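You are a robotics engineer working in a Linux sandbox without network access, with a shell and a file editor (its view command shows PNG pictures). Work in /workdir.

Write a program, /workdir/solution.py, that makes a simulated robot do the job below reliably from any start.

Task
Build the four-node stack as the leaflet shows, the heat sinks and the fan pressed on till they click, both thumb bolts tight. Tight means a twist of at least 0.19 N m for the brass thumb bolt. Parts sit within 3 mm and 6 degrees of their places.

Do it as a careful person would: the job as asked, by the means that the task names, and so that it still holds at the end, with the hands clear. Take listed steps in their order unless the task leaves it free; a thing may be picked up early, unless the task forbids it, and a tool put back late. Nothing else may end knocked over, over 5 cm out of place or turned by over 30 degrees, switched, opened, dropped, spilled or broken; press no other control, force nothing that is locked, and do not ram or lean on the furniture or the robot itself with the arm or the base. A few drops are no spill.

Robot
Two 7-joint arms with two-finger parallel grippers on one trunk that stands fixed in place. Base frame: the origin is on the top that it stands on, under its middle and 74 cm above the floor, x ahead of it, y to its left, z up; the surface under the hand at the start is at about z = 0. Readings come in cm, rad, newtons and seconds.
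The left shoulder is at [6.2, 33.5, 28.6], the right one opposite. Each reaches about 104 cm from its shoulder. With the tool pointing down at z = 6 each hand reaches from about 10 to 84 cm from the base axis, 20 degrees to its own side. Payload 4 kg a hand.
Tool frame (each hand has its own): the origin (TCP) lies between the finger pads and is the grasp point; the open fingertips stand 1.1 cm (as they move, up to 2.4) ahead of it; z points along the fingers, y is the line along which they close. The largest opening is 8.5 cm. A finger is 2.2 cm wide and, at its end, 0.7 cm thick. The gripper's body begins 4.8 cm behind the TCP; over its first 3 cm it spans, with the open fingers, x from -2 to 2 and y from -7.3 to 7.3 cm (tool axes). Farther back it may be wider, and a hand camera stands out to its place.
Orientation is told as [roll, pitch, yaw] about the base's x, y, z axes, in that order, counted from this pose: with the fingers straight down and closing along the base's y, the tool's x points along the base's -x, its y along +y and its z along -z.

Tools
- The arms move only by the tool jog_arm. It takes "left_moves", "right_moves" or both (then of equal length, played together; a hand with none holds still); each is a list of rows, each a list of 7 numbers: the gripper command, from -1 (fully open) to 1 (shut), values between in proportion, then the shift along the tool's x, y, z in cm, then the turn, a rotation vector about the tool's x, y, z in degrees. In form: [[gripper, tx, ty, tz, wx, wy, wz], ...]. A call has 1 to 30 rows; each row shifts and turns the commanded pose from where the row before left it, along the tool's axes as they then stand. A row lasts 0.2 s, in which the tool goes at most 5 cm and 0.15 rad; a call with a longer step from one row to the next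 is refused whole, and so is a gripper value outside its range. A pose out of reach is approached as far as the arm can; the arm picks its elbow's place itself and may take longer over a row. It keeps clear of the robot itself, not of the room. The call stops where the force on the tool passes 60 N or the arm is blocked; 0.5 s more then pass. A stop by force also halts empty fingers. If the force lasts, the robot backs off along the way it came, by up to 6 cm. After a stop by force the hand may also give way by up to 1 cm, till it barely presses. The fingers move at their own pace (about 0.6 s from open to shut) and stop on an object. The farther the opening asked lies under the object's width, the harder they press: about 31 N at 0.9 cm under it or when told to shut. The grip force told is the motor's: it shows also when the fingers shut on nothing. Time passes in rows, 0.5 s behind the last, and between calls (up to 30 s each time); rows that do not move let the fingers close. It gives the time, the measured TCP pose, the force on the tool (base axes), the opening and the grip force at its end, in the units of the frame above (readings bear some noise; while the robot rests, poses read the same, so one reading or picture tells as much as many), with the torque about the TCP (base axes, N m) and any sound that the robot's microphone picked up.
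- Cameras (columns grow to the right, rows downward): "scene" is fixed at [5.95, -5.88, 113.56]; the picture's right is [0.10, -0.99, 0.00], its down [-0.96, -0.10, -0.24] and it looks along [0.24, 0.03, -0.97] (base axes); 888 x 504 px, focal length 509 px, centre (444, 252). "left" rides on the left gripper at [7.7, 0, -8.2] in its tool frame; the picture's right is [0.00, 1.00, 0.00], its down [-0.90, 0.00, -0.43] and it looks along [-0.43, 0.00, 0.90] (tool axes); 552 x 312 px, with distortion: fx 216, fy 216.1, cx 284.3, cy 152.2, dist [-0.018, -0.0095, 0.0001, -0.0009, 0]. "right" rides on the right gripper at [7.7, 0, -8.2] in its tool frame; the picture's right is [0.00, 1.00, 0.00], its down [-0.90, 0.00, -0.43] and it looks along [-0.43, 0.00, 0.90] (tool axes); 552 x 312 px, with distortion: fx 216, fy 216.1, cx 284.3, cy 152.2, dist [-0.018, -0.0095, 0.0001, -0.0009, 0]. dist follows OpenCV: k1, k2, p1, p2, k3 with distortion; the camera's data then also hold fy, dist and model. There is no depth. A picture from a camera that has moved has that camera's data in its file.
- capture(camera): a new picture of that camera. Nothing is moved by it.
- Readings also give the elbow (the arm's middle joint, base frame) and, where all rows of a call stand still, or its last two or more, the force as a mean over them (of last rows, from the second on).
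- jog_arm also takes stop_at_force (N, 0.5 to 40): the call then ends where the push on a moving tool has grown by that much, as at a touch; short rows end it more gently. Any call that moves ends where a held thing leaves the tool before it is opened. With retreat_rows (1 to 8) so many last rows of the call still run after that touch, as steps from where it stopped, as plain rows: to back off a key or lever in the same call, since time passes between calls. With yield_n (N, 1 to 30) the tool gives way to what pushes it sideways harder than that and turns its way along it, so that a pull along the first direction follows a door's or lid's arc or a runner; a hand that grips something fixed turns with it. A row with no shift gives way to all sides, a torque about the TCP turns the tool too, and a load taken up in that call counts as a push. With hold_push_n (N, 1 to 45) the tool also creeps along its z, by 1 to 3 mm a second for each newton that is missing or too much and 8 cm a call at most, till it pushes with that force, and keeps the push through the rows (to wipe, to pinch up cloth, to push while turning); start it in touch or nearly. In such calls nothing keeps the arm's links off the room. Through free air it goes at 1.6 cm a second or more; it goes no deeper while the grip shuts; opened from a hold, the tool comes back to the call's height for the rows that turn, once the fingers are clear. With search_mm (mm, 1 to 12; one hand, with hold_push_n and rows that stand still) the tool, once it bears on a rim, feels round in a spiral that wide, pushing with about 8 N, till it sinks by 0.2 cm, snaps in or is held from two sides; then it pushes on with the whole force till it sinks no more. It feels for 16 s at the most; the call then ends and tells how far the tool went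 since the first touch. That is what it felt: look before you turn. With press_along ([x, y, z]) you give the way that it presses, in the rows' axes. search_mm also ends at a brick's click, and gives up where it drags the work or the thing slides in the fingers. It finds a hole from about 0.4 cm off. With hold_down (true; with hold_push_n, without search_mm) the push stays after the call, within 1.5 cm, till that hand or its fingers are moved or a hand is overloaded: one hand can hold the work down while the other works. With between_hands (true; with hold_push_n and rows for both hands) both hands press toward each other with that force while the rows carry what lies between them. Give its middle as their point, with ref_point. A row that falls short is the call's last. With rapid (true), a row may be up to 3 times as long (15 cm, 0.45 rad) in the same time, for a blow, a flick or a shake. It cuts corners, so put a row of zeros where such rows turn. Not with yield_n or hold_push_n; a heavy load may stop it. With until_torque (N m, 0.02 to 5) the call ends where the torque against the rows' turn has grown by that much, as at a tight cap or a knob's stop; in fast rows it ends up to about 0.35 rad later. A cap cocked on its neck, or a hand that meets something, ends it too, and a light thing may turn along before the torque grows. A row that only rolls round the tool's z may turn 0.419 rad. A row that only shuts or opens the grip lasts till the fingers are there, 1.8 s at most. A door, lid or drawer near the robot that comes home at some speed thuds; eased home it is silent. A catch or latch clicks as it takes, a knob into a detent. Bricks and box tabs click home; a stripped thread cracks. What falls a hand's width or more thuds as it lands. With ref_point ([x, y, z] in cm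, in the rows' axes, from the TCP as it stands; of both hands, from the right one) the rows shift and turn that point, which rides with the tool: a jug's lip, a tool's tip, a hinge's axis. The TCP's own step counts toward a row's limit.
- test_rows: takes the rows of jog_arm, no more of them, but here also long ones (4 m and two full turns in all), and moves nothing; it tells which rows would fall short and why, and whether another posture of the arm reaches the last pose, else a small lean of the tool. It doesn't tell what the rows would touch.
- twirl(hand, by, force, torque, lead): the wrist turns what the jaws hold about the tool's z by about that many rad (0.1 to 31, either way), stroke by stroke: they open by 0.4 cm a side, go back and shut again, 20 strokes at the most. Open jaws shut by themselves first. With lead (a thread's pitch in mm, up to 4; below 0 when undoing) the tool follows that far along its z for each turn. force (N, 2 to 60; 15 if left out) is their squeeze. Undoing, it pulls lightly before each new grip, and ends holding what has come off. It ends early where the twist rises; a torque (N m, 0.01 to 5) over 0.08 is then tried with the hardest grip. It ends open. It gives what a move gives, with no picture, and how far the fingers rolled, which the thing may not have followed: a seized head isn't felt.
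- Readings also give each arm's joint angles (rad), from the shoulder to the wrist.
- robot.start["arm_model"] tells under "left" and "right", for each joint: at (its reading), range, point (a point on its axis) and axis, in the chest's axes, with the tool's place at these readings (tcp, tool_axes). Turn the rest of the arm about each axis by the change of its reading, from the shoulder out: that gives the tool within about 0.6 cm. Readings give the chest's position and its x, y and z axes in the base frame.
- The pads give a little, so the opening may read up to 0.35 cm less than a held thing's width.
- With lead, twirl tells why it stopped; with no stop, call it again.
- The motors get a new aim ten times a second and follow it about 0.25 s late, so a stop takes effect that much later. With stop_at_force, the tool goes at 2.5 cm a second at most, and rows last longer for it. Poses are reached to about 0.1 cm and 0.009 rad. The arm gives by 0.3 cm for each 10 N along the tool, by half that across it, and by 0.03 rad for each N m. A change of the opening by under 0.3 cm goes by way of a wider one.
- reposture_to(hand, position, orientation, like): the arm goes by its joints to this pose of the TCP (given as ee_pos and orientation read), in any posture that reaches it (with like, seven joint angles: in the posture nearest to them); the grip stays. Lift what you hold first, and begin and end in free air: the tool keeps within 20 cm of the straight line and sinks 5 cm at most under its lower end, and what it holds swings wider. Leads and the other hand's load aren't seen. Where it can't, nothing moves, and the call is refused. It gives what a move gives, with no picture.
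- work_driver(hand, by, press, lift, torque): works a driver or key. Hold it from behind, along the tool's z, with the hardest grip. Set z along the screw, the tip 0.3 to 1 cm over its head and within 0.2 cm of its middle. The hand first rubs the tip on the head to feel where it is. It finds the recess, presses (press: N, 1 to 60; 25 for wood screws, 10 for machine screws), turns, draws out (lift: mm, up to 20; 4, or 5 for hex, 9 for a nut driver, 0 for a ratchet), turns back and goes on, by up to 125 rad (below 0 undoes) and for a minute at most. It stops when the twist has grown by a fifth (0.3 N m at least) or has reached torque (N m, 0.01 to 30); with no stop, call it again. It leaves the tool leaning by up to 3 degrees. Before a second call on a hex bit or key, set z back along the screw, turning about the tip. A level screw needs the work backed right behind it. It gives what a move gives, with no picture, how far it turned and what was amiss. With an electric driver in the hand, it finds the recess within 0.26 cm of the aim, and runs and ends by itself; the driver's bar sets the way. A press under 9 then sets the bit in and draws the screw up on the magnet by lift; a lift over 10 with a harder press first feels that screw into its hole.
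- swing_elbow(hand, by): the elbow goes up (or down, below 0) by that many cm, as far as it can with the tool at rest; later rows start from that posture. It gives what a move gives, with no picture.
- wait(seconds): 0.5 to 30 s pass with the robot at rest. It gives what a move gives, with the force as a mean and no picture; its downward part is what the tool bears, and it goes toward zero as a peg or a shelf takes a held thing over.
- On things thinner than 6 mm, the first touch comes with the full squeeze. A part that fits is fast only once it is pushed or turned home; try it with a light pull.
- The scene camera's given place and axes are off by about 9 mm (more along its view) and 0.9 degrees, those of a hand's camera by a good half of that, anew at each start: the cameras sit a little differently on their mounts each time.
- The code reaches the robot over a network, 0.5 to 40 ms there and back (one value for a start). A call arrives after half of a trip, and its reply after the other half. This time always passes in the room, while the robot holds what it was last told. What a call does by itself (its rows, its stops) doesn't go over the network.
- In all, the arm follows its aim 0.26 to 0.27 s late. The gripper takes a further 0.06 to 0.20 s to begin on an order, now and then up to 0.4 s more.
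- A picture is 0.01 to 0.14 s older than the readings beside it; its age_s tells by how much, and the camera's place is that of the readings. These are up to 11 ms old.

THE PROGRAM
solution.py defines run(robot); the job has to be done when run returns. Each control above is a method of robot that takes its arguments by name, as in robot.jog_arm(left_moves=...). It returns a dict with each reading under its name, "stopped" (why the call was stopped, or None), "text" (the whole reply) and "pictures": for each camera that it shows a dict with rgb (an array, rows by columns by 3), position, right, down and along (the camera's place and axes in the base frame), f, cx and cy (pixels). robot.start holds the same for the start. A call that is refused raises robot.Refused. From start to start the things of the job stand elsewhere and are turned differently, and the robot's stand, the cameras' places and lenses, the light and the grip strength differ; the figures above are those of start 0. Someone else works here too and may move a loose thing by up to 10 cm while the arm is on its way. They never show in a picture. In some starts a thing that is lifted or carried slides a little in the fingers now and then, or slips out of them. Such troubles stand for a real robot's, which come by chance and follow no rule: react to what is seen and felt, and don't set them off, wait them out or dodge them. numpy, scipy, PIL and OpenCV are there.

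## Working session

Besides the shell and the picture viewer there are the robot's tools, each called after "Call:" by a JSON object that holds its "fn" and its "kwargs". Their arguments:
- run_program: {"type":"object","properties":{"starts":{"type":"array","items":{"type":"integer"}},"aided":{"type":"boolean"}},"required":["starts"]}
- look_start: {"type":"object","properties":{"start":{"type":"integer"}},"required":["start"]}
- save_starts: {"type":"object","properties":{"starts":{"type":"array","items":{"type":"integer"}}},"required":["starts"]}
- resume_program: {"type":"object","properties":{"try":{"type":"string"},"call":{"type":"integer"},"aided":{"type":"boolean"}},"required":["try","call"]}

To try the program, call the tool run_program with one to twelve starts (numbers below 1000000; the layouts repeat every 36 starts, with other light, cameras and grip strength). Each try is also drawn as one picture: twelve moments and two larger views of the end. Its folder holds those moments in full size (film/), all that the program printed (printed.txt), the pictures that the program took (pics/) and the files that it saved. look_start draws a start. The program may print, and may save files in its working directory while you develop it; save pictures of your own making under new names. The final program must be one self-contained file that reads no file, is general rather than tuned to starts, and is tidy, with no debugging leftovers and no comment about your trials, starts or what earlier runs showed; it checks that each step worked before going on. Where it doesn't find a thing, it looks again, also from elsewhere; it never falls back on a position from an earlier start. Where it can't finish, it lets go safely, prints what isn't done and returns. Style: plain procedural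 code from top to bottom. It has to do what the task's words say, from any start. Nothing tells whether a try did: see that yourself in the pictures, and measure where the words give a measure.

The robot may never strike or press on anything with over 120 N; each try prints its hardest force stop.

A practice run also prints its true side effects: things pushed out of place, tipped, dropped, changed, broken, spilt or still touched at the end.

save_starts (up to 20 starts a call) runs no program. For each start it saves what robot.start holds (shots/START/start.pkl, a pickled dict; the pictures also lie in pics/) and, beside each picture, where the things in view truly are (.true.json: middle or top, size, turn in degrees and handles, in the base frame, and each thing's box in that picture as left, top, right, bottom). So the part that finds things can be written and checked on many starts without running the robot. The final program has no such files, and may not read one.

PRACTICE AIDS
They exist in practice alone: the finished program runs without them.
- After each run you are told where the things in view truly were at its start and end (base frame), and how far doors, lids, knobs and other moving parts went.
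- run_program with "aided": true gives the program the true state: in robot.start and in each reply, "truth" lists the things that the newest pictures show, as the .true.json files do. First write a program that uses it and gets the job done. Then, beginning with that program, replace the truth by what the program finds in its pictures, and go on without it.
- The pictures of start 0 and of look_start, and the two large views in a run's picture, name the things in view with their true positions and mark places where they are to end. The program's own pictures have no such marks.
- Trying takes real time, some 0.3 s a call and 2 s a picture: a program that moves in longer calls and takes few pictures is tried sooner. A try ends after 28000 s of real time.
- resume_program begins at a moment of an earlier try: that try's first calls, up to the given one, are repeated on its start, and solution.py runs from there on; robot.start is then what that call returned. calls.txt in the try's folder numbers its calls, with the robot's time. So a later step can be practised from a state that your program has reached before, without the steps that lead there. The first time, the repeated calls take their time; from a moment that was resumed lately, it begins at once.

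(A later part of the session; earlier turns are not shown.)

```bash
cd /workdir; cat src/30_arm.py src/40_camera.py
```

```text
# ---------------------------------------------------------------- the arms

def call(name, **arguments):
    """Runs a control of the robot and keeps its readings."""
    STATE["reply"] = getattr(STATE["robot"], name)(**arguments)
    return STATE["reply"]


def reading(hand, name):
    return np.array(STATE["reply"][f"{hand}_{name}"], float)


def tool_pose(hand):
    rotation = Rotation.from_euler("xyz", reading(hand, "orientation")).as_matrix()
    return pose_of(reading(hand, "ee_pos"), rotation @ TOOL_DOWN)


def other(hand):
    return HANDS[hand == "left"]


def learn_arm(hand):
    """Turns the given arm model back to its zero posture, in which the arm points straight up."""
    start = STATE["robot"].start
    model = start["arm_model"][hand]
    points, axes = np.array(model["point"] + [model["tcp"]]), unit(np.array(model["axis"]))
    tool = np.array(model["tool_axes"]).T
    for i in range(6, -1, -1):
        back = Rotation.from_rotvec(-axes[i] * model["at"][i]).as_matrix()
        points[i + 1:] = points[i] + (points[i + 1:] - points[i]) @ back.T
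        axes[i + 1:] = axes[i + 1:] @ back.T
        tool = back @ tool
    ARMS[hand] = {"points": points + start["chest position"], "signs": np.sign(axes.sum(axis=1)),
                  "tool": np.round(tool), "limits": np.array(model["range"])[:, 1], "aim": tool_pose(hand),
                  "grip": -1.0, "load": None, "mount": np.eye(4), "offsets": []}


def link_poses(hand, joints):
    """Poses of the seven links and of the tool, for each row of joint angles."""
    arm = ARMS[hand]
    angles = np.reshape(joints, (-1, 7)) * arm["signs"]
    poses = np.tile(np.eye(4), (len(angles), 8, 1, 1))
    rotation, position = np.eye(3), arm["points"][0]
    for i in range(7):
        rotation = rotation @ turns(1 if i % 2 else 2, angles[:, i])
        poses[:, i, :3, :3], poses[:, i, :3, 3] = rotation, position
        position = position + rotation @ (arm["points"][i + 1] - arm["points"][i])
    poses[:, 7, :3, :3], poses[:, 7, :3, 3] = rotation @ arm["tool"], position
    return poses


def solve_joints(hand, poses, swing):
    """Joint angles for each tool pose with the third joint at `swing`, and whether they are usable."""
    arm = ARMS[hand]
    points, poses = arm["points"], np.reshape(poses, (-1, 4, 4))
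    upper, fore = points[3, 2] - points[1, 2], points[5, 2] - points[3, 2]
    out, back = points[2, 1] - points[0, 1], points[5, 1] - points[2, 1]
    wrist = poses[:, :3, 3] - poses[:, :3, 2] * (points[7, 2] - points[5, 2]) - [*points[0, :2], points[1, 2]]
    third = np.full(len(poses), float(swing))
    a, b = 2 * upper * fore, 2 * out * fore * np.sin(swing)
    rest = (wrist ** 2).sum(axis=1) - upper ** 2 - fore ** 2 - out ** 2 - back ** 2 - 2 * out * back * np.cos(swing)
    fourth = np.arctan2(b, a) + np.arccos(np.clip(rest / np.hypot(a, b), -1, 1))
    local = np.c_[fore * np.sin(fourth), back + 0 * fourth, fore * np.cos(fourth)] @ turns(2, swing).T + [0, out, upper]
    ahead = np.sqrt(np.maximum(wrist[:, 0] ** 2 + wrist[:, 1] ** 2 - local[:, 1] ** 2, 0))
    first = np.arctan2(wrist[:, 1], wrist[:, 0]) - np.arctan2(local[:, 1], ahead)
    second = np.arctan2(ahead, wrist[:, 2]) - np.arctan2(local[:, 0], local[:, 2])
    forearm = turns(2, first) @ turns(1, second) @ turns(2, third) @ turns(1, fourth)
    bend = forearm.transpose(0, 2, 1) @ poses[:, :3, :3] @ arm["tool"].T
    side = np.where(abs(np.arctan2(bend[:, 1, 2], bend[:, 0, 2])) < 2.3, 1, -1)
    joints = np.c_[first, second, third, fourth, np.arctan2(side * bend[:, 1, 2], side * bend[:, 0, 2]),
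                   side * np.arccos(np.clip(bend[:, 2, 2], -1, 1)),
                   np.arctan2(side * bend[:, 2, 1], -side * bend[:, 2, 0])] * arm["signs"]
    usable = (abs(joints) < arm["limits"] - [0.3, 0.2, 0.2, 0.05, 0.2, 0.06, 0.15]).all(axis=1)
    return joints, usable & (fourth > 0.35) & (ahead > 8) & (abs(joints[:, 5]) > 0.2)


def finger_reach(opening):
    """How far the fingertips stand ahead of the TCP at this opening."""
    return np.sqrt(5.75 ** 2 - (opening / 2 - 0.55) ** 2) - 3.32


def finger_solids(narrow, wide):
    """The room that the two fingers take between two openings, in the tool frame."""
    tip = max(finger_reach(narrow), finger_reach(wide))
    boxes = [[-1.1, narrow / 2, tip - 1.4, 1.1, wide / 2 + 0.8, tip],
             [-1.1, narrow / 2, tip - 3.7, 1.1, wide / 2 + 1.05, tip - 1.4]]
    return np.vstack([solids_of(boxes), solids_of(boxes, turn(2, 180))])


def bar(start, end, half):
    """A link of a finger between two pivots (y, z), `half` cm thick to either side."""
    dy, dz = np.subtract(end, start)
    pose = shift(0, *start) @ turn(0, np.degrees(np.arctan2(dz, dy)))
    return solids_of([[0.3 - half, -0.3, -0.4, half - 0.3, np.hypot(dy, dz) + 0.3, 0.4]], pose, 0.35)


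def gripper_solids(opening):
    """The palm and the links that carry the fingers, in the tool frame."""
    tip, side, crank = finger_reach(opening), opening / 2, 0.7 - 0.095 * opening
    knuckle = (3.06 + 3.17 * np.cos(crank), 3.17 * np.sin(crank) - 8.35)
    heel, root = (side + 2.57, tip - 5.1), (side + 0.75, tip - 4.45)
    links = np.vstack([bar((3.06, -8.35), knuckle, 1.45), bar(knuckle, heel, 1.45), bar(heel, root, 1.45),
                       bar((1.32, -7.75), root, 2)])
    return np.vstack([links, placed(links, turn(2, 180))[0], solids_of([[-2.1, -4.3, -10.5, 2.1, 4.3, -6.3]])])


def hand_solids(opening):
    """The gripper without its fingers, with cameras and wrist, in the tool frame."""
    boxes = [[-5.8, -2, -12, -3, 2, -8.3], [6.4, -2.1, -11.5, 10, 2.1, -8.0], [3, -1, -12.6, 7, 1, -10.2],
             [3, -4.6, -17, 7.7, 4.6, -13.6]]
    return np.vstack([gripper_solids(opening), solids_of(boxes), solids_of([[0, 0, -31, 0, 0, -11.5]], radius=3.9)])


def link_solids(poses):
    """Upper arm, elbow, forearm and wrist as capsules, for each set of link poses."""
    capsules = ((2, [0, 0, -3, 0, 0, 21], 5.5), (3, [0, -3, 0, 0, 3, 0], 4.8),
                (4, [0, 0, -21, 0, 0, 6], 4.8), (5, [0, -2.5, 0, 0, 2.5, 0], 3.9))
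    return np.hstack([placed(solids_of([box], radius=radius), poses[:, link]) for link, box, radius in capsules])


def robot_solids(hand, with_other=True):
    """What this arm has to avoid of the robot: the columns, the mast and the other arm."""
    solids = [solids_of([[-10, -4.5, 0, 5, 4.5, 13]]), solids_of([[-9, 0, 0, -1, 0, 100]], radius=2.5)]
    for arm in ARMS.values():
        x, y, top = *arm["points"][0, :2], arm["points"][1, 2]
        solids += [solids_of([[x, y, 0, x, y, top]], radius=4.8), solids_of([[x, y, top - 4, x, y, top]], radius=7)]
    if with_other:
        poses = link_poses(other(hand), reading(other(hand), "joint angles"))
        tool = np.vstack([hand_solids(8.5), finger_solids(0, 8.5)])
        solids += [link_solids(poses)[0], placed(tool, poses[:, 7])[0]]
    solids = np.vstack(solids)
    solids[:, 15] += 1.0
    return solids


def wall_solids():
    return solids_of([[-60, STATE["side wall"] - 30, -9, 120, STATE["side wall"], 150],
                      [STATE["back wall"], -150, -9, STATE["back wall"] + 30, 150, 150]])


def thing_solids(things, shape="hull"):
    return np.vstack([np.zeros((0, 16))] + [placed(MODELS[t["kind"]][shape], t["pose"])[0] for t in things])


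def standing(*apart):
    """The things that no hand holds, apart from those named."""
    apart += tuple(arm["load"] for arm in ARMS.values())
    return [thing for thing in THINGS if not any(thing is one for one in apart)]


def travel_clearance(hand, joints, with_other=True):
    """The free space around the arm, its hand and its load, for each row of joint angles."""
    load, opening = ARMS[hand]["load"], float(reading(hand, "opening"))
    tool = [hand_solids(opening), finger_solids(opening, opening)]
    if load:
        tool.append(placed(MODELS[load["kind"]]["hull"], load["in hand"])[0])
    poses = link_poses(hand, joints)
    links = link_solids(poses)
    links[..., 15] += 0.5
    room = np.vstack([wall_solids(), solids_of([[-9, -150, -9, 120, 150, 0]]), thing_solids(standing()),
                      robot_solids(hand, with_other)])
    return clearance(np.hstack([links, placed(np.vstack(tool), poses[:, 7])]), room)


def postures(hand, *lines):
    """For lists of tool poses, postures that reach all of a line with the links clear, and which exist."""
    room = np.vstack([wall_solids(), robot_solids(hand, False),
                      thing_solids([thing for thing in THINGS if "leaflet" in thing["kind"]])])
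    lines = np.reshape(lines, (len(lines), -1, 4, 4))
    best, found = np.zeros(lines.shape[:2] + (7,)), np.zeros(lines.shape[1], bool)
    for swing in (0, 0.3, -0.3, 0.6, -0.6):
        wanted = np.flatnonzero(~found)
        joints, usable = map(np.array, zip(*[solve_joints(hand, poses[wanted], swing) for poses in lines]))
        good = usable.all(axis=0) & (abs(joints - joints[0]).max(axis=(0, 2)) < 0.9)
        for row in joints:
            good[good] = clearance(link_solids(link_poses(hand, row[good])), room) > 1.2
        best[:, wanted[good]] = joints[:, good]
        found[wanted[good]] = True
    return best, found


def sweep(hand, start, end):
    """Postures along a move by the joints, about 2 cm apart at the hand."""
    ends = link_poses(hand, [start, end])[:, 7]
    count = 3 + int(distance(*ends) / 2 + abs(end - start).max() * 7)
    return np.linspace(start, end, count)


def find_route(hand, start, goal, spare, margin):
    """The shortest chain of joint moves, through raised and `spare` random postures, that keeps a margin; or None."""
    ends = link_poses(hand, [start, goal])[:, 7]
    nodes = [start, goal]
    for joints, pose in zip((start, goal), ends):
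        raised = [shift(0, 0, rise) @ pose for rise in (3, 7, 12, 18, 26)]
        raised += [pose @ shift(0, 0, -back) for back in (6, 14)]
        for _ in range(spare):
            away = shift(*RANDOM.uniform([-18, -18, 0], [12, 18, 28]))
            raised.append(away @ pose @ nudge(np.r_[0, 0, 0, RANDOM.normal(0, [0.2, 0.2, 0.7])]))
        found, usable = solve_joints(hand, raised, joints[2] * ARMS[hand]["signs"][2])
        nodes += list(found[usable])
    nodes += [np.r_[node[:6], roll] for node in nodes[:16] for roll in (start[6], goal[6])]
    nodes = np.array(nodes)
    free = travel_clearance(hand, nodes)
    keep = np.r_[True, True, free[2:] > min(1.5, free[:2].min())]
    nodes, free = nodes[keep], np.minimum(free[keep] - 0.25, margin)
    change = abs(nodes[:, None] - nodes)
    cost = change.max(axis=2) + 0.3 * change[..., :6].sum(axis=2) + 0.3
    checked = set()
    for _ in range(60 + 10 * spare):
        before = dijkstra(cost, indices=0, return_predecessors=True)[1]
        if before[1] < 0:
            break
        route = [1]
        while route[0]:
            route.insert(0, before[route[0]])
        for a, b in zip(route, route[1:]):
            if (a, b) not in checked:
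                checked.add((a, b))
                path = sweep(hand, nodes[a], nodes[b])
                steps = np.arange(len(path))
                needed = np.minimum(np.minimum(free[a] + 0.1 * steps, free[b] + 0.1 * steps[::-1]), margin)
                if (travel_clearance(hand, path) < needed).any():
                    cost[a, b] = cost[b, a] = np.inf
                    break
        else:
            return nodes[route]
    return None


def reposture(hand, start, end):
    """One move by the joints, in halves where the tool would stray far from a straight line."""
    path = link_poses(hand, sweep(hand, start, end))[:, 7]
    points = path[:, :3, 3]
    bulge = np.linalg.norm(points - np.linspace(points[0], points[-1], len(points)), axis=1).max()
    if bulge > 10 or points[:, 2].min() < points[[0, -1], 2].min() - 3:
        return reposture(hand, start, (start + end) / 2) and reposture(hand, (start + end) / 2, end)
    orientation = Rotation.from_matrix(path[-1, :3, :3] @ TOOL_DOWN).as_euler("xyz")
    try:
        reply = call("reposture_to", hand=hand, position=points[-1].tolist(), orientation=orientation.tolist(),
                     like=end.tolist())
    except STATE["robot"].Refused:
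        return False
    arrived = not reply["stopped"] and distance(tool_pose(hand), path[-1]) < 1
    ARMS[hand]["aim"] = path[-1] if arrived else tool_pose(hand)
    return arrived


def follow_route(hand, goal):
    """Moves the arm to a posture around everything known; tells whether it got there."""
    for spare, margin in ((0, 1.8), (12, 1.8), (12, 0.9), (40, 0.3)):
        start = reading(hand, "joint angles")
        if abs(goal - start).max() < 0.01:
            return True
        route = find_route(hand, start, goal, spare, margin)
        if route is not None and all(reposture(hand, a, b) for a, b in zip(route, route[1:])):
            return True
        if load_lost(hand):
            break
    return False


def parked(hand):
    return tool_pose(hand)[2, 3] > 55


def park(hand):
    """Folds an arm up above its own column, turned away from the work as far as the wall allows."""
    if parked(hand):
        return
    outward = 1 if hand == "left" else -1
    roll = reading(hand, "joint angles")[6]
    options = np.array([[outward * bearing * ARMS[hand]["signs"][0], -0.25, 0, 1.05, 0, 1.9, last]
                        for last in (roll, 0) for bearing in (0.3, 0, -0.2)])
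    follow_route(hand, options[np.argmax(travel_clearance(hand, options))])


def travel(hand, goal):
    park(other(hand))
    return follow_route(hand, goal)


def jog(hand, rows, **options):
    rows = [[ARMS[hand]["grip"], *map(float, row)] for row in rows]
    return call("jog_arm", **{f"{hand}_moves": rows}, **options)


def move_line(hand, goal, pace=2.0, **options):
    """Moves the tool straight to a pose, `pace` cm a row; tells whether it went all the way."""
    arm = ARMS[hand]
    start, step = arm["aim"], step_between(arm["aim"], goal)
    count = int(np.clip(np.ceil(max(np.linalg.norm(step[:3]), 25 * np.linalg.norm(step[3:])) / pace), 1, 30))
    rows = [np.r_[Rotation.from_rotvec(-step[3:] * i / count).apply(step[:3]), np.degrees(step[3:])] / count
            for i in range(count)]
    reply = jog(hand, rows, **options)
    short = bool(reply["stopped"]) or "out of reach" in reply["text"]
    done = step_between(start, tool_pose(hand))[:3] @ step[:3] / max(step[:3] @ step[:3], 1e-9)
    arm["aim"] = start @ nudge(step * np.clip(done, 0, 1)) if short else goal
    if "now the measured one" in reply["text"]:
        arm["aim"] = tool_pose(hand)
    return not short


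def set_opening(hand, opening):
    ARMS[hand]["grip"] = float(np.clip(1 - opening / 4.25, -1, 1))
    jog(hand, np.zeros((1, 6)))
    return float(reading(hand, "opening"))


def load_lost(hand):
    """Whether the fingers have closed past the thing that they should hold."""
    load = ARMS[hand]["load"]
    return bool(load) and reading(hand, "opening") < load["width"] - 0.45


# ---------------------------------------------------------------- pictures

def make_view(hand, picture):
    """A hand camera's picture with its geometry and the pixels that the robot does not cover."""
    given = pose_of(picture["position"], Rotation.from_matrix(
        np.array([picture["right"], picture["down"], picture["along"]]).T).as_matrix())
    offsets = ARMS[hand]["offsets"]
    offsets.append(step_between(given, tool_pose(hand)))
    view = {"hand": hand, "rgb": np.array(picture["rgb"], np.uint8), "given": given,
            "tool": given @ nudge(np.mean(offsets, axis=0)), "opening": float(reading(hand, "opening")),
            "focal": np.array([picture["f"], picture.get("fy", picture["f"])]),
            "centre": np.array([picture["cx"], picture["cy"]]) - 0.5,
            "lens": np.array(picture.get("dist", np.zeros(5)), float), "robot": robot_solids(hand)}
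    return view


def camera_pose(view):
    return view["given"] @ ARMS[view["hand"]]["mount"]


def to_pixels(view, local):
    """Pixels of points given in the camera's frame; far outside the picture for those it can't see."""
    depth = np.maximum(local[..., 2], 1e-3)
    x, y = local[..., 0] / depth, local[..., 1] / depth
    k1, k2, p1, p2, k3 = view["lens"]
    square = np.minimum(x * x + y * y, 2.6)
    scale = 1 + square * (k1 + square * (k2 + square * k3)) + 2 * np.clip(p1 * y + p2 * x, -0.01, 0.01)
    return np.stack([x * scale + p2 * square, y * scale + p1 * square], axis=-1) * view["focal"] + view["centre"]


def project(view, points):
    return to_pixels(view, apply(inverse(camera_pose(view)), points))


def to_rays(view, pixels):
    """Directions of pixels in the camera's frame."""
    flat = ((np.reshape(pixels, (-1, 2)) - view["centre"]) / view["focal"]).reshape(-1, 1, 2)
    return unit(np.c_[cv2.undistortPoints(flat, np.eye(3), view["lens"])[:, 0], np.ones(len(flat))])


def sample(image, pixels, method=cv2.INTER_LINEAR):
    """The image's values at a table of pixels; zero outside of it."""
    return cv2.remap(image, np.clip(pixels, -9, 9999).astype(np.float32), None, method)


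def open_pixels(view):
    """1 where the picture shows the bench and not the gripper, an arm or a leaflet."""
    if "open" not in view:
        height, width = view["rgb"].shape[:2]
        grid = np.dstack(np.meshgrid(np.arange(1, width, 3), np.arange(1, height, 3)))
        camera = camera_pose(view)
        gripper = np.vstack([finger_solids(view["opening"], view["opening"]), gripper_solids(view["opening"])])
        robot = view["robot"].copy()
        robot[:, 15] = np.maximum(robot[:, 15] - 1.8, 0)
        solids = np.vstack([placed(gripper, view["tool"])[0], robot])
        rays = to_rays(view, grid) @ camera[:3, :3].T
        covered = np.isfinite(ray_depths(camera[:3, 3], rays, solids)).any(axis=1)
        for thing in THINGS:
            if "leaflet" in thing["kind"]:
                depth = ray_depths(camera[:3, 3], rays, thing_solids([thing])).min(axis=1)
                covered |= np.isfinite(depth) & (camera[2, 3] + np.minimum(depth, 999) * rays[:, 2] > 2.5)
        mask = cv2.resize((~covered).reshape(grid.shape[:2]).astype(np.uint8), (width, height),
                          interpolation=cv2.INTER_NEAREST)
        view["open"] = cv2.erode(mask, np.ones((5, 5)), borderType=cv2.BORDER_CONSTANT, borderValue=0)
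    return view["open"]


def take_view(hand):
    """Lets the arm settle and takes a picture."""
    call("wait", seconds=0.5)
    view, load = make_view(hand, STATE["robot"].capture(camera=hand)["pictures"][hand]), ARMS[hand]["load"]
    if load:
        load["pose"] = view["tool"] @ load["in hand"]
    return view


def look_at(hand, point, ranges, unlike=(), slant=0.35):
    """Takes a picture of a point from one of the given ranges, from another side than the views named."""
    camera = inverse(nudge(np.mean(ARMS[hand]["offsets"], axis=0)))
    poses, cost = [], []
    for rank, reach in enumerate(ranges):
        spot = apply(camera, unit(np.array([0, -0.2, 1])) * reach)
        for yaw in range(0, 360, 20):
            for pitch, roll in ((0, 0), (18, 0), (-15, 0), (0, 18), (0, -18), (35, 0), (-30, 0), (15, 32), (15, -32)):
                rotation = (turn(2, yaw) @ turn(1, pitch) @ turn(0, roll))[:3, :3] @ TOOL_DOWN
                poses.append(pose_of(point - rotation @ spot, rotation))
                cost.append(0.5 * rank + 0.01 * np.hypot(pitch, roll))
    poses = np.array(poses)
    joints, found = postures(hand, poses)
    joints, cameras, cost = joints[0, found], poses[found] @ camera, np.array(cost)[found]
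    sights = unit(cameras[:, :3, 3] - point)
    cost += 3 * abs(np.arccos(sights[:, 2]) - slant) + 0.6 * abs(joints - reading(hand, "joint angles")).max(axis=1)
    for view in unlike:
        earlier = camera_pose(view)
        cost += 8 * np.maximum(0.55 - np.linalg.norm(sights - unit(earlier[:3, 3] - point), axis=1), 0)
        cost += 1.2 * np.maximum(cameras[:, :3, 0] @ earlier[:3, 0], 0)
    screens = np.vstack([thing_solids(standing()), robot_solids(hand, False)])
    screens = screens[screens[:, 2] + extents(screens)[:, 2] > point[2] + 3]
    for corner in ([2, 0, 1], [-2, 0, 1], [0, 2, 1], [0, -2, 1]):
        cost += hidden(np.tile(point + corner, (len(cost), 1)), cameras[:, :3, 3], screens)
    order = np.argsort(cost)
    for first in range(0, len(order), 40):
        batch = joints[order[first:first + 40]]
        for goal in batch[travel_clearance(hand, batch, False) > 1.8][:2]:
            if travel(hand, goal):
                view, load = take_view(hand), ARMS[hand]["load"]
                view["robot"] = np.vstack([view["robot"], thing_solids([load] if load else [])])
                return view
            if load_lost(hand):
                return None
    return None


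def wall_foot(views, axis, lines, along):
    """Of lines across the bench, listed from the wall inward, the one where the wall's warm colour ends."""
    points = np.zeros((len(lines), len(along), 3))
    points[..., axis], points[..., 1 - axis] = lines[:, None], along
    falls, weights = np.zeros(len(lines) - 8), np.zeros(len(lines) - 8)
    for view in views:
        pixels = project(view, points)
        colour = sample(view["rgb"].astype(np.float32), pixels)
        warmth = (colour[..., 0] - colour[..., 2]) / (colour.sum(axis=2) + 20)
        seen = sample(open_pixels(view), pixels, cv2.INTER_NEAREST) > 0
        seen = seen[:-8] & seen[8:]
        falls += (np.clip(warmth[:-8] - warmth[8:], -0.12, 0.12) * seen).sum(axis=1)
        weights += seen.sum(axis=1)
    fall = np.convolve(falls / (weights + 0.2 * len(along)), np.hanning(11) / 5, "same")
    first = np.argmax(fall > 0.6 * fall.max())
    return lines[4 + first + np.argmax(fall[first:first + 10])]


def find_walls(views):
    """The bench stands in a corner: finds the wall to its right and the one behind it."""
    side = wall_foot(views, 1, np.arange(-115, ARMS["right"]["points"][0, 1] - 5, 0.25), np.arange(10, 65, 0.5))
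    STATE["side wall"] = side
    STATE["back wall"] = wall_foot(views, 0, np.arange(95, 60, -0.25), side + np.arange(1, 18, 0.25))


def survey(spots):
    """Pictures of the given spots of the bench, each from two sides, by the arm that stands better to it."""
    views = []
    for hand in HANDS[::-1]:
        mine = [np.array([x, y, 0.0]) for x, y, hands in spots if hand in hands]
        first = [look_at(hand, spot, (31, 37, 44)) for spot in mine]
        second = [look_at(hand, spot, (31, 37, 44), [view] if view else [])
                  for spot, view in zip(mine[::-1], first[::-1])]
        views += [view for view in first + second if view]
    return views


def bench_spots(scatter=0.0):
    """Spots that cover the work place, each moved at random by up to `scatter`, with the hand that looks at it."""
    spots = ((60, 12, "right"), (40, 14, "right"), (17, 16, "right"), (36, 38, "right"),
             (22, 48, "left"), (18, 68, "left"), (40, 66, "left"), (57, 74, "left"))
    return [(*[x, STATE["side wall"] + y] + RANDOM.uniform(-scatter, scatter, 2), hand) for x, y, hand in spots]
```

```bash
cd /workdir; cat src/45_calibrate.py src/50_find.py
```

```text
def crossings(first, second, rays, mount):
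    """For pairs of camera poses and rays: by what angle the rays miss each other, and where they cross."""
    first, second = first @ mount, second @ mount
    a = np.einsum("...ij,...j->...i", first[..., :3, :3], rays[:, 0])
    b = np.einsum("...ij,...j->...i", second[..., :3, :3], rays[:, 1])
    base, normal = second[..., :3, 3] - first[..., :3, 3], np.cross(a, b)
    square = (normal ** 2).sum(axis=1) + 1e-12
    range_a, range_b = [(np.cross(base, ray) * normal).sum(axis=1) / square for ray in (b, a)]
    miss = (unit(normal) * base).sum(axis=1) / np.hypot(range_a, range_b)
    return miss, first[..., :3, 3] + a * range_a[:, None]


def calibrate_by_features(hand, views):
    """Finds how the camera sits on the hand from spots that show in two pictures."""
    views = [view for view in views if view["hand"] == hand]
    sift, features = cv2.SIFT_create(contrastThreshold=0.02, enable_precise_upscale=True), []
    for view in views:
        spots, looks = sift.detectAndCompute(cv2.cvtColor(view["rgb"], cv2.COLOR_RGB2GRAY), open_pixels(view))
        small = [i for i, spot in enumerate(spots) if spot.size < 9]
        if len(small) > 9:
            features.append((view["given"], to_rays(view, [spots[i].pt for i in small]), np.sqrt(looks[small])))
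    pairs = []
    for i, (first, first_rays, first_looks) in enumerate(features):
        for second, second_rays, second_looks in features[:i]:
            matches = cv2.BFMatcher().knnMatch(first_looks, second_looks, k=2)
            rays = np.array([(first_rays[best.queryIdx], second_rays[best.trainIdx])
                             for best, runner_up in matches if best.distance < 0.8 * runner_up.distance])
            if len(rays) and distance(first, second) > 4:
                miss, points = crossings(first, second, rays, np.eye(4))
                near = np.linalg.norm(points - first[:3, 3], axis=1) < 70
                pairs += [(first, second, pair) for pair in rays[(abs(miss) < 0.06) & near & (abs(points[:, 2] - 8) < 12)]]
    if len(pairs) < 20:
        return
    first, second, rays = map(np.array, zip(*pairs))
    step = np.zeros(6)
    for scale in (0.02, 0.005, 0.0015):
        step = least_squares(lambda x: np.r_[crossings(first, second, rays, nudge(x))[0], x[:3] * [0.002, 0.002, 0.0005]], step,
                             loss="cauchy", f_scale=scale, x_scale=[1, 1, 1, 0.03, 0.03, 0.03]).x
    ARMS[hand]["mount"] = nudge(step)
    miss = crossings(first, second, rays, nudge(step))[0]  #DEV
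    LOG("calibrated", hand, len(pairs), (abs(miss) < 0.003).sum(), step[:3], np.degrees(step[3:]))  #DEV


# ---------------------------------------------------------------- fitting a model to pictures

RESTING = np.array([0.3, 0.3, 1e-4, 1e-5, 1e-5, 0.06])   # how far a pose may be off: flat on a support
LOOSE = np.array([0.3, 0.3, 0.3, 0.1, 0.1, 0.08])        # and tilted or raised in any way
DRIVE_SIDE = np.array([[x, -0.57, z] for x in np.linspace(-3.2, 3.2, 65) for z in np.linspace(0.2, 2.0, 19)])


def paint_maps(view):
    """Per pixel, how well it suits each paint up to "print", from 0 to 255."""
    if "paints" not in view:
        smooth = cv2.GaussianBlur(view["rgb"].astype(np.float32) + 4, (0, 0), 0.8)
        hue, saturation, value = cv2.split(cv2.cvtColor(smooth, cv2.COLOR_RGB2HSV))
        maps = [np.minimum(2 - 1.5 * abs((hue - middle + 180) % 360 - 180) / tolerance,
                           0.5 + 8 * np.minimum(saturation - least, most - saturation))
                for middle, tolerance, least, most in HUES.values()]
        around = cv2.blur(cv2.dilate(cv2.medianBlur(view["rgb"].max(axis=2), 31), np.ones((41, 41))), (41, 41)) + 4.0
        busy = cv2.GaussianBlur(abs(cv2.Laplacian(value, cv2.CV_32F)), (0, 0), 1.2)
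        maps += [2.2 - 4 * value / around, np.minimum(4 * value / around - 2.6, 3.5 - 8 * saturation),
                 np.minimum(4 - 10 * saturation, 8 * value / around - 1), busy / 6]
        view["paints"] = [(255 * np.clip(one, 0, 1)).astype(np.uint8) for one in maps]
    return view["paints"]


def in_sight(view, points, solids):
    """Whether the picture shows each point."""
    eye = camera_pose(view)[:3, 3]
    seen = sample(open_pixels(view), project(view, points)[None], cv2.INTER_NEAREST)[0] > 0
    size = extents(solids)
    between = ((solids[:, :3] + size > np.minimum(points.min(axis=0), eye))
               & (solids[:, :3] - size < np.maximum(points.max(axis=0), eye))).all(axis=1)
    seen[seen] = ~hidden(points[seen], eye, solids[between])
    return seen


def edge_marks(view, kind, pose, screens, reach, most):
    """Searches a picture across a model's edges, `reach` pixels to each side.

    Gives per edge point its place, the pixels it moves across the edge per cm, and the offsets
    and strengths of the clearest changes of colour there.
    """
    edges = MODELS[kind]["edges"][:most]
    points, directions = apply(pose, edges[:, :3]), edges[:, 3:6] @ pose[:3, :3].T
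    sideways = np.cross(directions, unit(points - camera_pose(view)[:3, 3]))
    points += edges[:, 6:] * unit(sideways)
    seen = in_sight(view, points, np.vstack([placed(MODELS[kind]["solids"], pose)[0], screens]))
    seen &= np.linalg.norm(sideways, axis=1) > 0.25
    if not seen.any():
        return np.zeros((0, 16))
    points, directions = points[seen], directions[seen]
    pixels = project(view, points)
    rates = (project(view, points[:, None] + 0.01 * np.eye(3)) - pixels[:, None]) / 0.01
    along = unit(np.einsum("ni,nij->nj", directions, rates))
    across = along[:, ::-1] * [1, -1]
    offsets = np.arange(-reach - 1, reach + 1.1, 0.5)
    lines = pixels[:, None] + across[:, None] * offsets[:, None]
    image = view["rgb"].astype(np.float32)
    colours = sum(sample(image, lines + side * along[:, None]) for side in (-1.2, 0, 1.2)) / 3
    slopes = np.linalg.norm(colours[:, 3:] - colours[:, :-3], axis=2)
    slopes *= sample(open_pixels(view), lines[:, 2:-1], cv2.INTER_NEAREST)
    strengths = slopes / (slopes + 8 + 0.1 * colours[:, 2:-1].mean(axis=2))
    strengths *= np.sqrt(slopes / (cv2.dilate(slopes, np.ones((1, 11))) + 1e-3))
    before, at, after = slopes[:, :-2], slopes[:, 1:-1], slopes[:, 2:]
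    strengths = strengths[:, 1:-1] * ((at > before) & (at >= after))
    places = offsets[2:-3] + 0.25 + np.clip(0.25 * (after - before) / np.maximum(2 * at - before - after, 1e-3), -1, 1)
    best = np.argsort(-strengths, axis=1)[:, :5]
    return np.c_[points, np.einsum("nij,nj->ni", rates, across), np.take_along_axis(places, best, 1),
                 np.take_along_axis(strengths, best, 1)]


def mark_rates(marks, frame):
    """How many pixels each edge point moves for a shift and a turn in the axes of a frame."""
    pulls = marks[:, 3:6] @ frame[:3, :3]
    return np.c_[pulls, np.cross(apply(inverse(frame), marks[:, :3]), pulls)]


def mark_votes(marks, moves, width):
    return marks[:, 11:] * np.exp(-0.5 * ((marks[:, 6:11] - moves[..., None]) / width) ** 2)


def settle(marks, rates, steps, spread, widths):
    """Draws each trial step toward the marks near it, and gives the one that then fits best."""
    for width in widths:
        votes = mark_votes(marks, steps @ rates.T, width)
        votes /= (votes.sum(axis=2, keepdims=True) + 0.4) * (3 * width) ** 2
        normal = (rates.T * votes.sum(axis=2)[:, None]) @ rates + np.diag(spread ** -2.0)
        steps = np.linalg.solve(normal, ((votes * marks[:, 6:11]).sum(axis=2) @ rates)[..., None])[..., 0]
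    return steps[np.argmax(mark_votes(marks, steps @ rates.T, widths[-1]).max(axis=2).sum(axis=1))]


def middle(kind, pose):
    return apply(pose, MODELS[kind]["hull"][-1, :3])


def paint_match(kind, pose, views, screens):
    """How well the model's faces have their paints in the pictures, from 0 to 1."""
    faces = MODELS[kind]["faces"][:250]
    points, paints = apply(pose, faces[:, :3]), faces[:, 3].astype(int)
    solids = np.vstack([placed(MODELS[kind]["solids"], pose)[0], screens])
    sums, counts = np.zeros(len(PAINTS)), np.zeros(len(PAINTS))
    for view in views:
        seen, pixels = in_sight(view, points, solids), project(view, points)
        for paint in np.unique(paints[seen]):
            values = sample(paint_maps(view)[paint], pixels[None, seen & (paints == paint)]) / 255
            sums[paint] += values.sum()
            counts[paint] += values.size
    return np.mean(sums[counts > 0] / counts[counts > 0]) if counts.any() else 0.0


def drive_sides(pose, views, screens):
    """Per picture of a drive's side: its brightness cell by cell, the cells that show, and a weight."""
    sides = []
    for view in views:
        for side in twins("drive", pose):
            eye, points = apply(inverse(side), camera_pose(view)[:3, 3]) - [0, -0.55, 1.1], apply(side, DRIVE_SIDE)
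            seen = in_sight(view, points, screens)
            if eye[1] < 0 and seen.mean() > 0.3:
                brightness = sample(view["rgb"].astype(np.float32), project(view, points)[None])[0].mean(axis=1)
                sides.append((np.log(brightness + 8), seen, -eye[1] / (eye @ eye) * view["focal"][0] * seen.mean()))
    return sides


def correlation(values, pattern):
    return np.mean((values - values.mean()) * (pattern - pattern.mean())) / np.hypot(values.std(), 0.1) / (pattern.std() + 1e-6)


def label_match(pose, views, screens):
    """How clearly a drive's sides show a dark label; its bare metal mirrors whatever colour is around."""
    bare = (abs(DRIVE_SIDE[:, 0]) > 2.2) | (abs(DRIVE_SIDE[:, 2] - 1.1) > 0.52)
    matches = [(correlation(values[seen], bare[seen]), weight) for values, seen, weight in drive_sides(pose, views, screens)]
    matches, weights = zip((0.55, 0.5), *matches)
    return 1.3 * np.average(matches, weights=weights)


def fit(kind, pose, views, screens, spread=RESTING, frame=None, rounds=(30, 1)):
    """Refines a pose until the model's edges lie on those of the pictures; gives it with a score from 0 to 1.

    `spread` tells how far off it may be, as a shift and a turn in the axes of `frame`.
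    """
    frame = shift(*middle(kind, pose)) if frame is None else frame
    support = 0.0
    for trials in rounds:
        reach, most, widths = (10, 900 // max(len(views), 1), (2, 1.5, 1.2, 1, 0.8, 0.8)) if trials > 1 else (4, 600, (0.9, 0.7, 0.6))
        marks = np.vstack([np.zeros((0, 16))] + [edge_marks(view, kind, pose, screens, reach, most) for view in views])
        if len(marks) < 15:
            return pose, 0.0
        rates = mark_rates(marks, frame)
        steps = RANDOM.normal(0, spread, (trials, 6)) * np.linspace(0, 1.4, trials)[:, None]
        step = settle(marks, rates, steps, spread, widths)
        pose = frame @ nudge(step) @ inverse(frame) @ pose
        on, before, after = mark_votes(marks, rates @ step + [[0], [-2.2], [2.2]], 0.7).max(axis=2).sum(axis=1)
        support = (on - 0.4 * (before + after)) / (len(marks) + 10)
    if kind == "drive":
        return pose, support * label_match(pose, views, screens)
    return pose, support * (0.2 + 0.8 * paint_match(kind, pose, views, screens))


def nearest_views(views, point, count=5):
    """The closest pictures that show a point."""
    showing = [view for view in views if sample(open_pixels(view), project(view, [[point]]), cv2.INTER_NEAREST)[0, 0]]
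    return sorted(showing, key=lambda view: np.linalg.norm(camera_pose(view)[:3, 3] - point))[:count]


def calibrate_by_parts(things, views):
    """Refines both cameras' mounts together with the places of parts that lie flat on the bench."""
    for widths in ((2.5, 2, 1.5, 1, 1), (1, 0.8, 0.6, 0.6)):
        marks, rates = [], []
        for i, thing in enumerate(things):
            screens = thing_solids(standing(thing), "solids")
            for view in nearest_views(views, thing["pose"][:3, 3], 12):
                marks.append(edge_marks(view, thing["kind"], thing["pose"], screens, 6, 400))
                rates.append(np.zeros((len(marks[-1]), 2 + len(things), 6)))
                rates[-1][:, HANDS.index(view["hand"])] = -mark_rates(marks[-1], camera_pose(view))
                rates[-1][:, 2 + i] = mark_rates(marks[-1], thing["pose"])
        spread = np.r_[np.tile([0.3, 0.3, 0.6, 0.01, 0.01, 0.01], 2), np.tile(RESTING, len(things))]
        steps = settle(np.vstack(marks), np.vstack(rates).reshape(-1, len(spread)), 0 * spread[None], spread, widths)
        steps = steps.reshape(-1, 6)
        for hand, step in zip(HANDS, steps):
            ARMS[hand]["mount"] = ARMS[hand]["mount"] @ nudge(step)
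        for thing, step in zip(things, steps[2:]):
            thing["pose"] = thing["pose"] @ nudge(step)
        LOG("mount change", *[np.r_[s[:3], np.degrees(s[3:])] for s in steps[:2]])  #DEV


# ---------------------------------------------------------------- searching the bench

CELL = np.array([0.25, 0.25, 0.4])
BEARINGS = 8


def evidence(views, low, high):
    """Sweeps level planes through a box and averages what the pictures show at each cell.

    The maps hold, per level, the edges of each bearing followed by the paints.
    """
    xs, ys, zs = [np.arange(a, b + 0.01, step) for a, b, step in zip(low, high, CELL)]
    angles = 2 * np.pi * np.arange(BEARINGS) / BEARINGS
    sums = np.zeros((len(zs), len(xs), len(ys), 3 + PAINTS.index("print")), np.float32)
    weights = np.full((len(zs), len(xs), len(ys), 1), 0.05, np.float32)
    for view in views:
        eye = camera_pose(view)[:3, 3]
        image = cv2.GaussianBlur(np.sqrt(view["rgb"].astype(np.float32) + 10), (0, 0), 28 / max(eye[2] - low[2], 10))
        paints = np.dstack(paint_maps(view))
        for level, z in enumerate(zs):
            points = np.stack(np.meshgrid(xs, ys, z, indexing="ij"), axis=-1)[:, :, 0]
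            pixels = project(view, points)
            sight = points - eye
            weight = cv2.erode(sample(open_pixels(view), pixels, cv2.INTER_NEAREST), np.ones((3, 3)))
            weight = (weight * 900.0 * max(eye[2] - z, 0) / np.einsum("ijk,ijk->ij", sight, sight) ** 1.5).astype(np.float32)
            plane = sample(image, pixels)
            dx, dy = cv2.Sobel(plane, cv2.CV_32F, 0, 1), cv2.Sobel(plane, cv2.CV_32F, 1, 0)
            xx, yy, xy = [cv2.transform(product, np.ones((1, 3))) for product in (dx * dx, dy * dy, dx * dy)]
            scale = 255 * weight / (xx + yy + 5 * np.sqrt(xx + yy) + 1e-3)
            sums[level, :, :, :2] += np.dstack([(yy - xx) * scale, -2 * xy * scale])
            sums[level, :, :, 2:] += sample(paints, pixels, cv2.INTER_NEAREST) * weight[..., None]
            weights[level] += weight[..., None]
    maps = np.moveaxis(sums / weights, 3, 0)
    edges = [np.cos(angle) * maps[0] + np.sin(angle) * maps[1] for angle in angles]
    return {"low": np.array(low, float), "maps": np.array(edges + list(maps[2:]), np.int16)}


def twins(kind, pose):
    """All poses in which a thing looks the same as in this one."""
    return [pose @ turn(2, yaw) for yaw in range(0, 360, MODELS[kind]["period"])]


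def same_pose(kind, first, second, apart, degrees):
    return distance(first, second) < apart and alike(twins(kind, first), second, apart, degrees).any()


def overlaps(kind, pose, solids, depth):
    return clearance(placed(MODELS[kind]["solids"], pose), solids, 0.0)[0] < -depth


def template(kind, rest, top):
    """A resting model's level edges and faces that show from above: points, bearings, paints and weights."""
    model = MODELS[kind]
    edges, faces = model["edges"][:500], model["faces"][:300]
    points = apply(rest, np.vstack([edges[:, :3], faces[:, :3]]))
    directions, solids = edges[:, 3:6] @ rest[:3, :3].T, placed(model["solids"], rest)[0]
    points[:len(edges)] += edges[:, 6:] * np.cross(directions, [0, 0, 1])
    shown = np.mean([~hidden(points, points + [12 * np.cos(a), 12 * np.sin(a), 30], solids) for a in range(6)], axis=0)
    shown *= points[:, 2] < top
    level = abs(directions[:, 2]) < 0.92
    chosen = np.flatnonzero(level & (shown[:len(edges)] > 0.3))[:int(4.5 * np.sqrt(len(edges)))]
    rows = [np.c_[points[chosen], np.arctan2(directions[chosen, 1], directions[chosen, 0]), 0 * chosen - 1,
                  shown[chosen] / shown[chosen].sum()]]
    paints = np.unique(faces[:, 3])
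    for paint in paints:
        mine = np.flatnonzero((faces[:, 3] == paint) & (shown[len(edges):] > 0.6))[:24]
        rows += [np.r_[points[len(edges) + i], 0, paint, 0.4 / len(paints) / len(mine)] for i in mine]
    return np.vstack(rows)


def proposals(kind, field, rests, yaws, count, screens, rises=1):
    """The poses of a model that suit the evidence best, over resting poses, yaws, places and `rises` levels."""
    maps, found = field["maps"], []
    levels, rows, columns = maps.shape[1:]
    for rest in rests:
        marks = template(kind, rest, field["low"][2] + levels * CELL[2])
        margin = int(np.linalg.norm(marks[:, :2], axis=1).max() / CELL[0]) + 2
        for yaw in yaws:
            cells = np.round((apply(turn(2, yaw), marks[:, :3]) - [0, 0, field["low"][2]]) / CELL).astype(int)
            bearings = np.round((marks[:, 3] + np.radians(yaw)) / np.pi * BEARINGS) % BEARINGS
            channels = np.where(marks[:, 4] < 0, bearings, BEARINGS + marks[:, 4]).astype(int)
            total = np.zeros((rises, rows + 2 * margin, columns + 2 * margin), np.float32)
            for (i, j, k), channel, weight in zip(cells.tolist(), channels, marks[:, 5].astype(np.float32)):
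                if 0 <= k < levels:
                    layers = maps[channel, k:k + rises]
                    total[:len(layers), margin - i:margin - i + rows, margin - j:margin - j + columns] += weight * layers
            best = total.max(axis=0)
            peaks = np.argwhere((best == cv2.dilate(best, np.ones((7, 7)))) & (best > 0.3 * best.max()))
            for i, j in peaks[np.argsort(-best[tuple(peaks.T)])[:count]]:
                place = np.array([i - margin, j - margin, total[:, i, j].argmax()]) * CELL + [*field["low"][:2], 0]
                found.append((best[i, j], shift(*place) @ turn(2, yaw) @ rest))
    poses, known = [], [middle(kind, thing["pose"]) for thing in THINGS if thing["kind"] == kind]
    for _, pose in sorted(found, key=lambda entry: -entry[0]):
        if any(np.linalg.norm(middle(kind, pose) - spot) < 2 for spot in known):
            continue
        if not any(same_pose(kind, pose, kept, 1.2, 20) for kept in poses) and not overlaps(kind, pose, screens, 0.7):
            poses.append(pose)
            if len(poses) == count:
                break
    return poses
```

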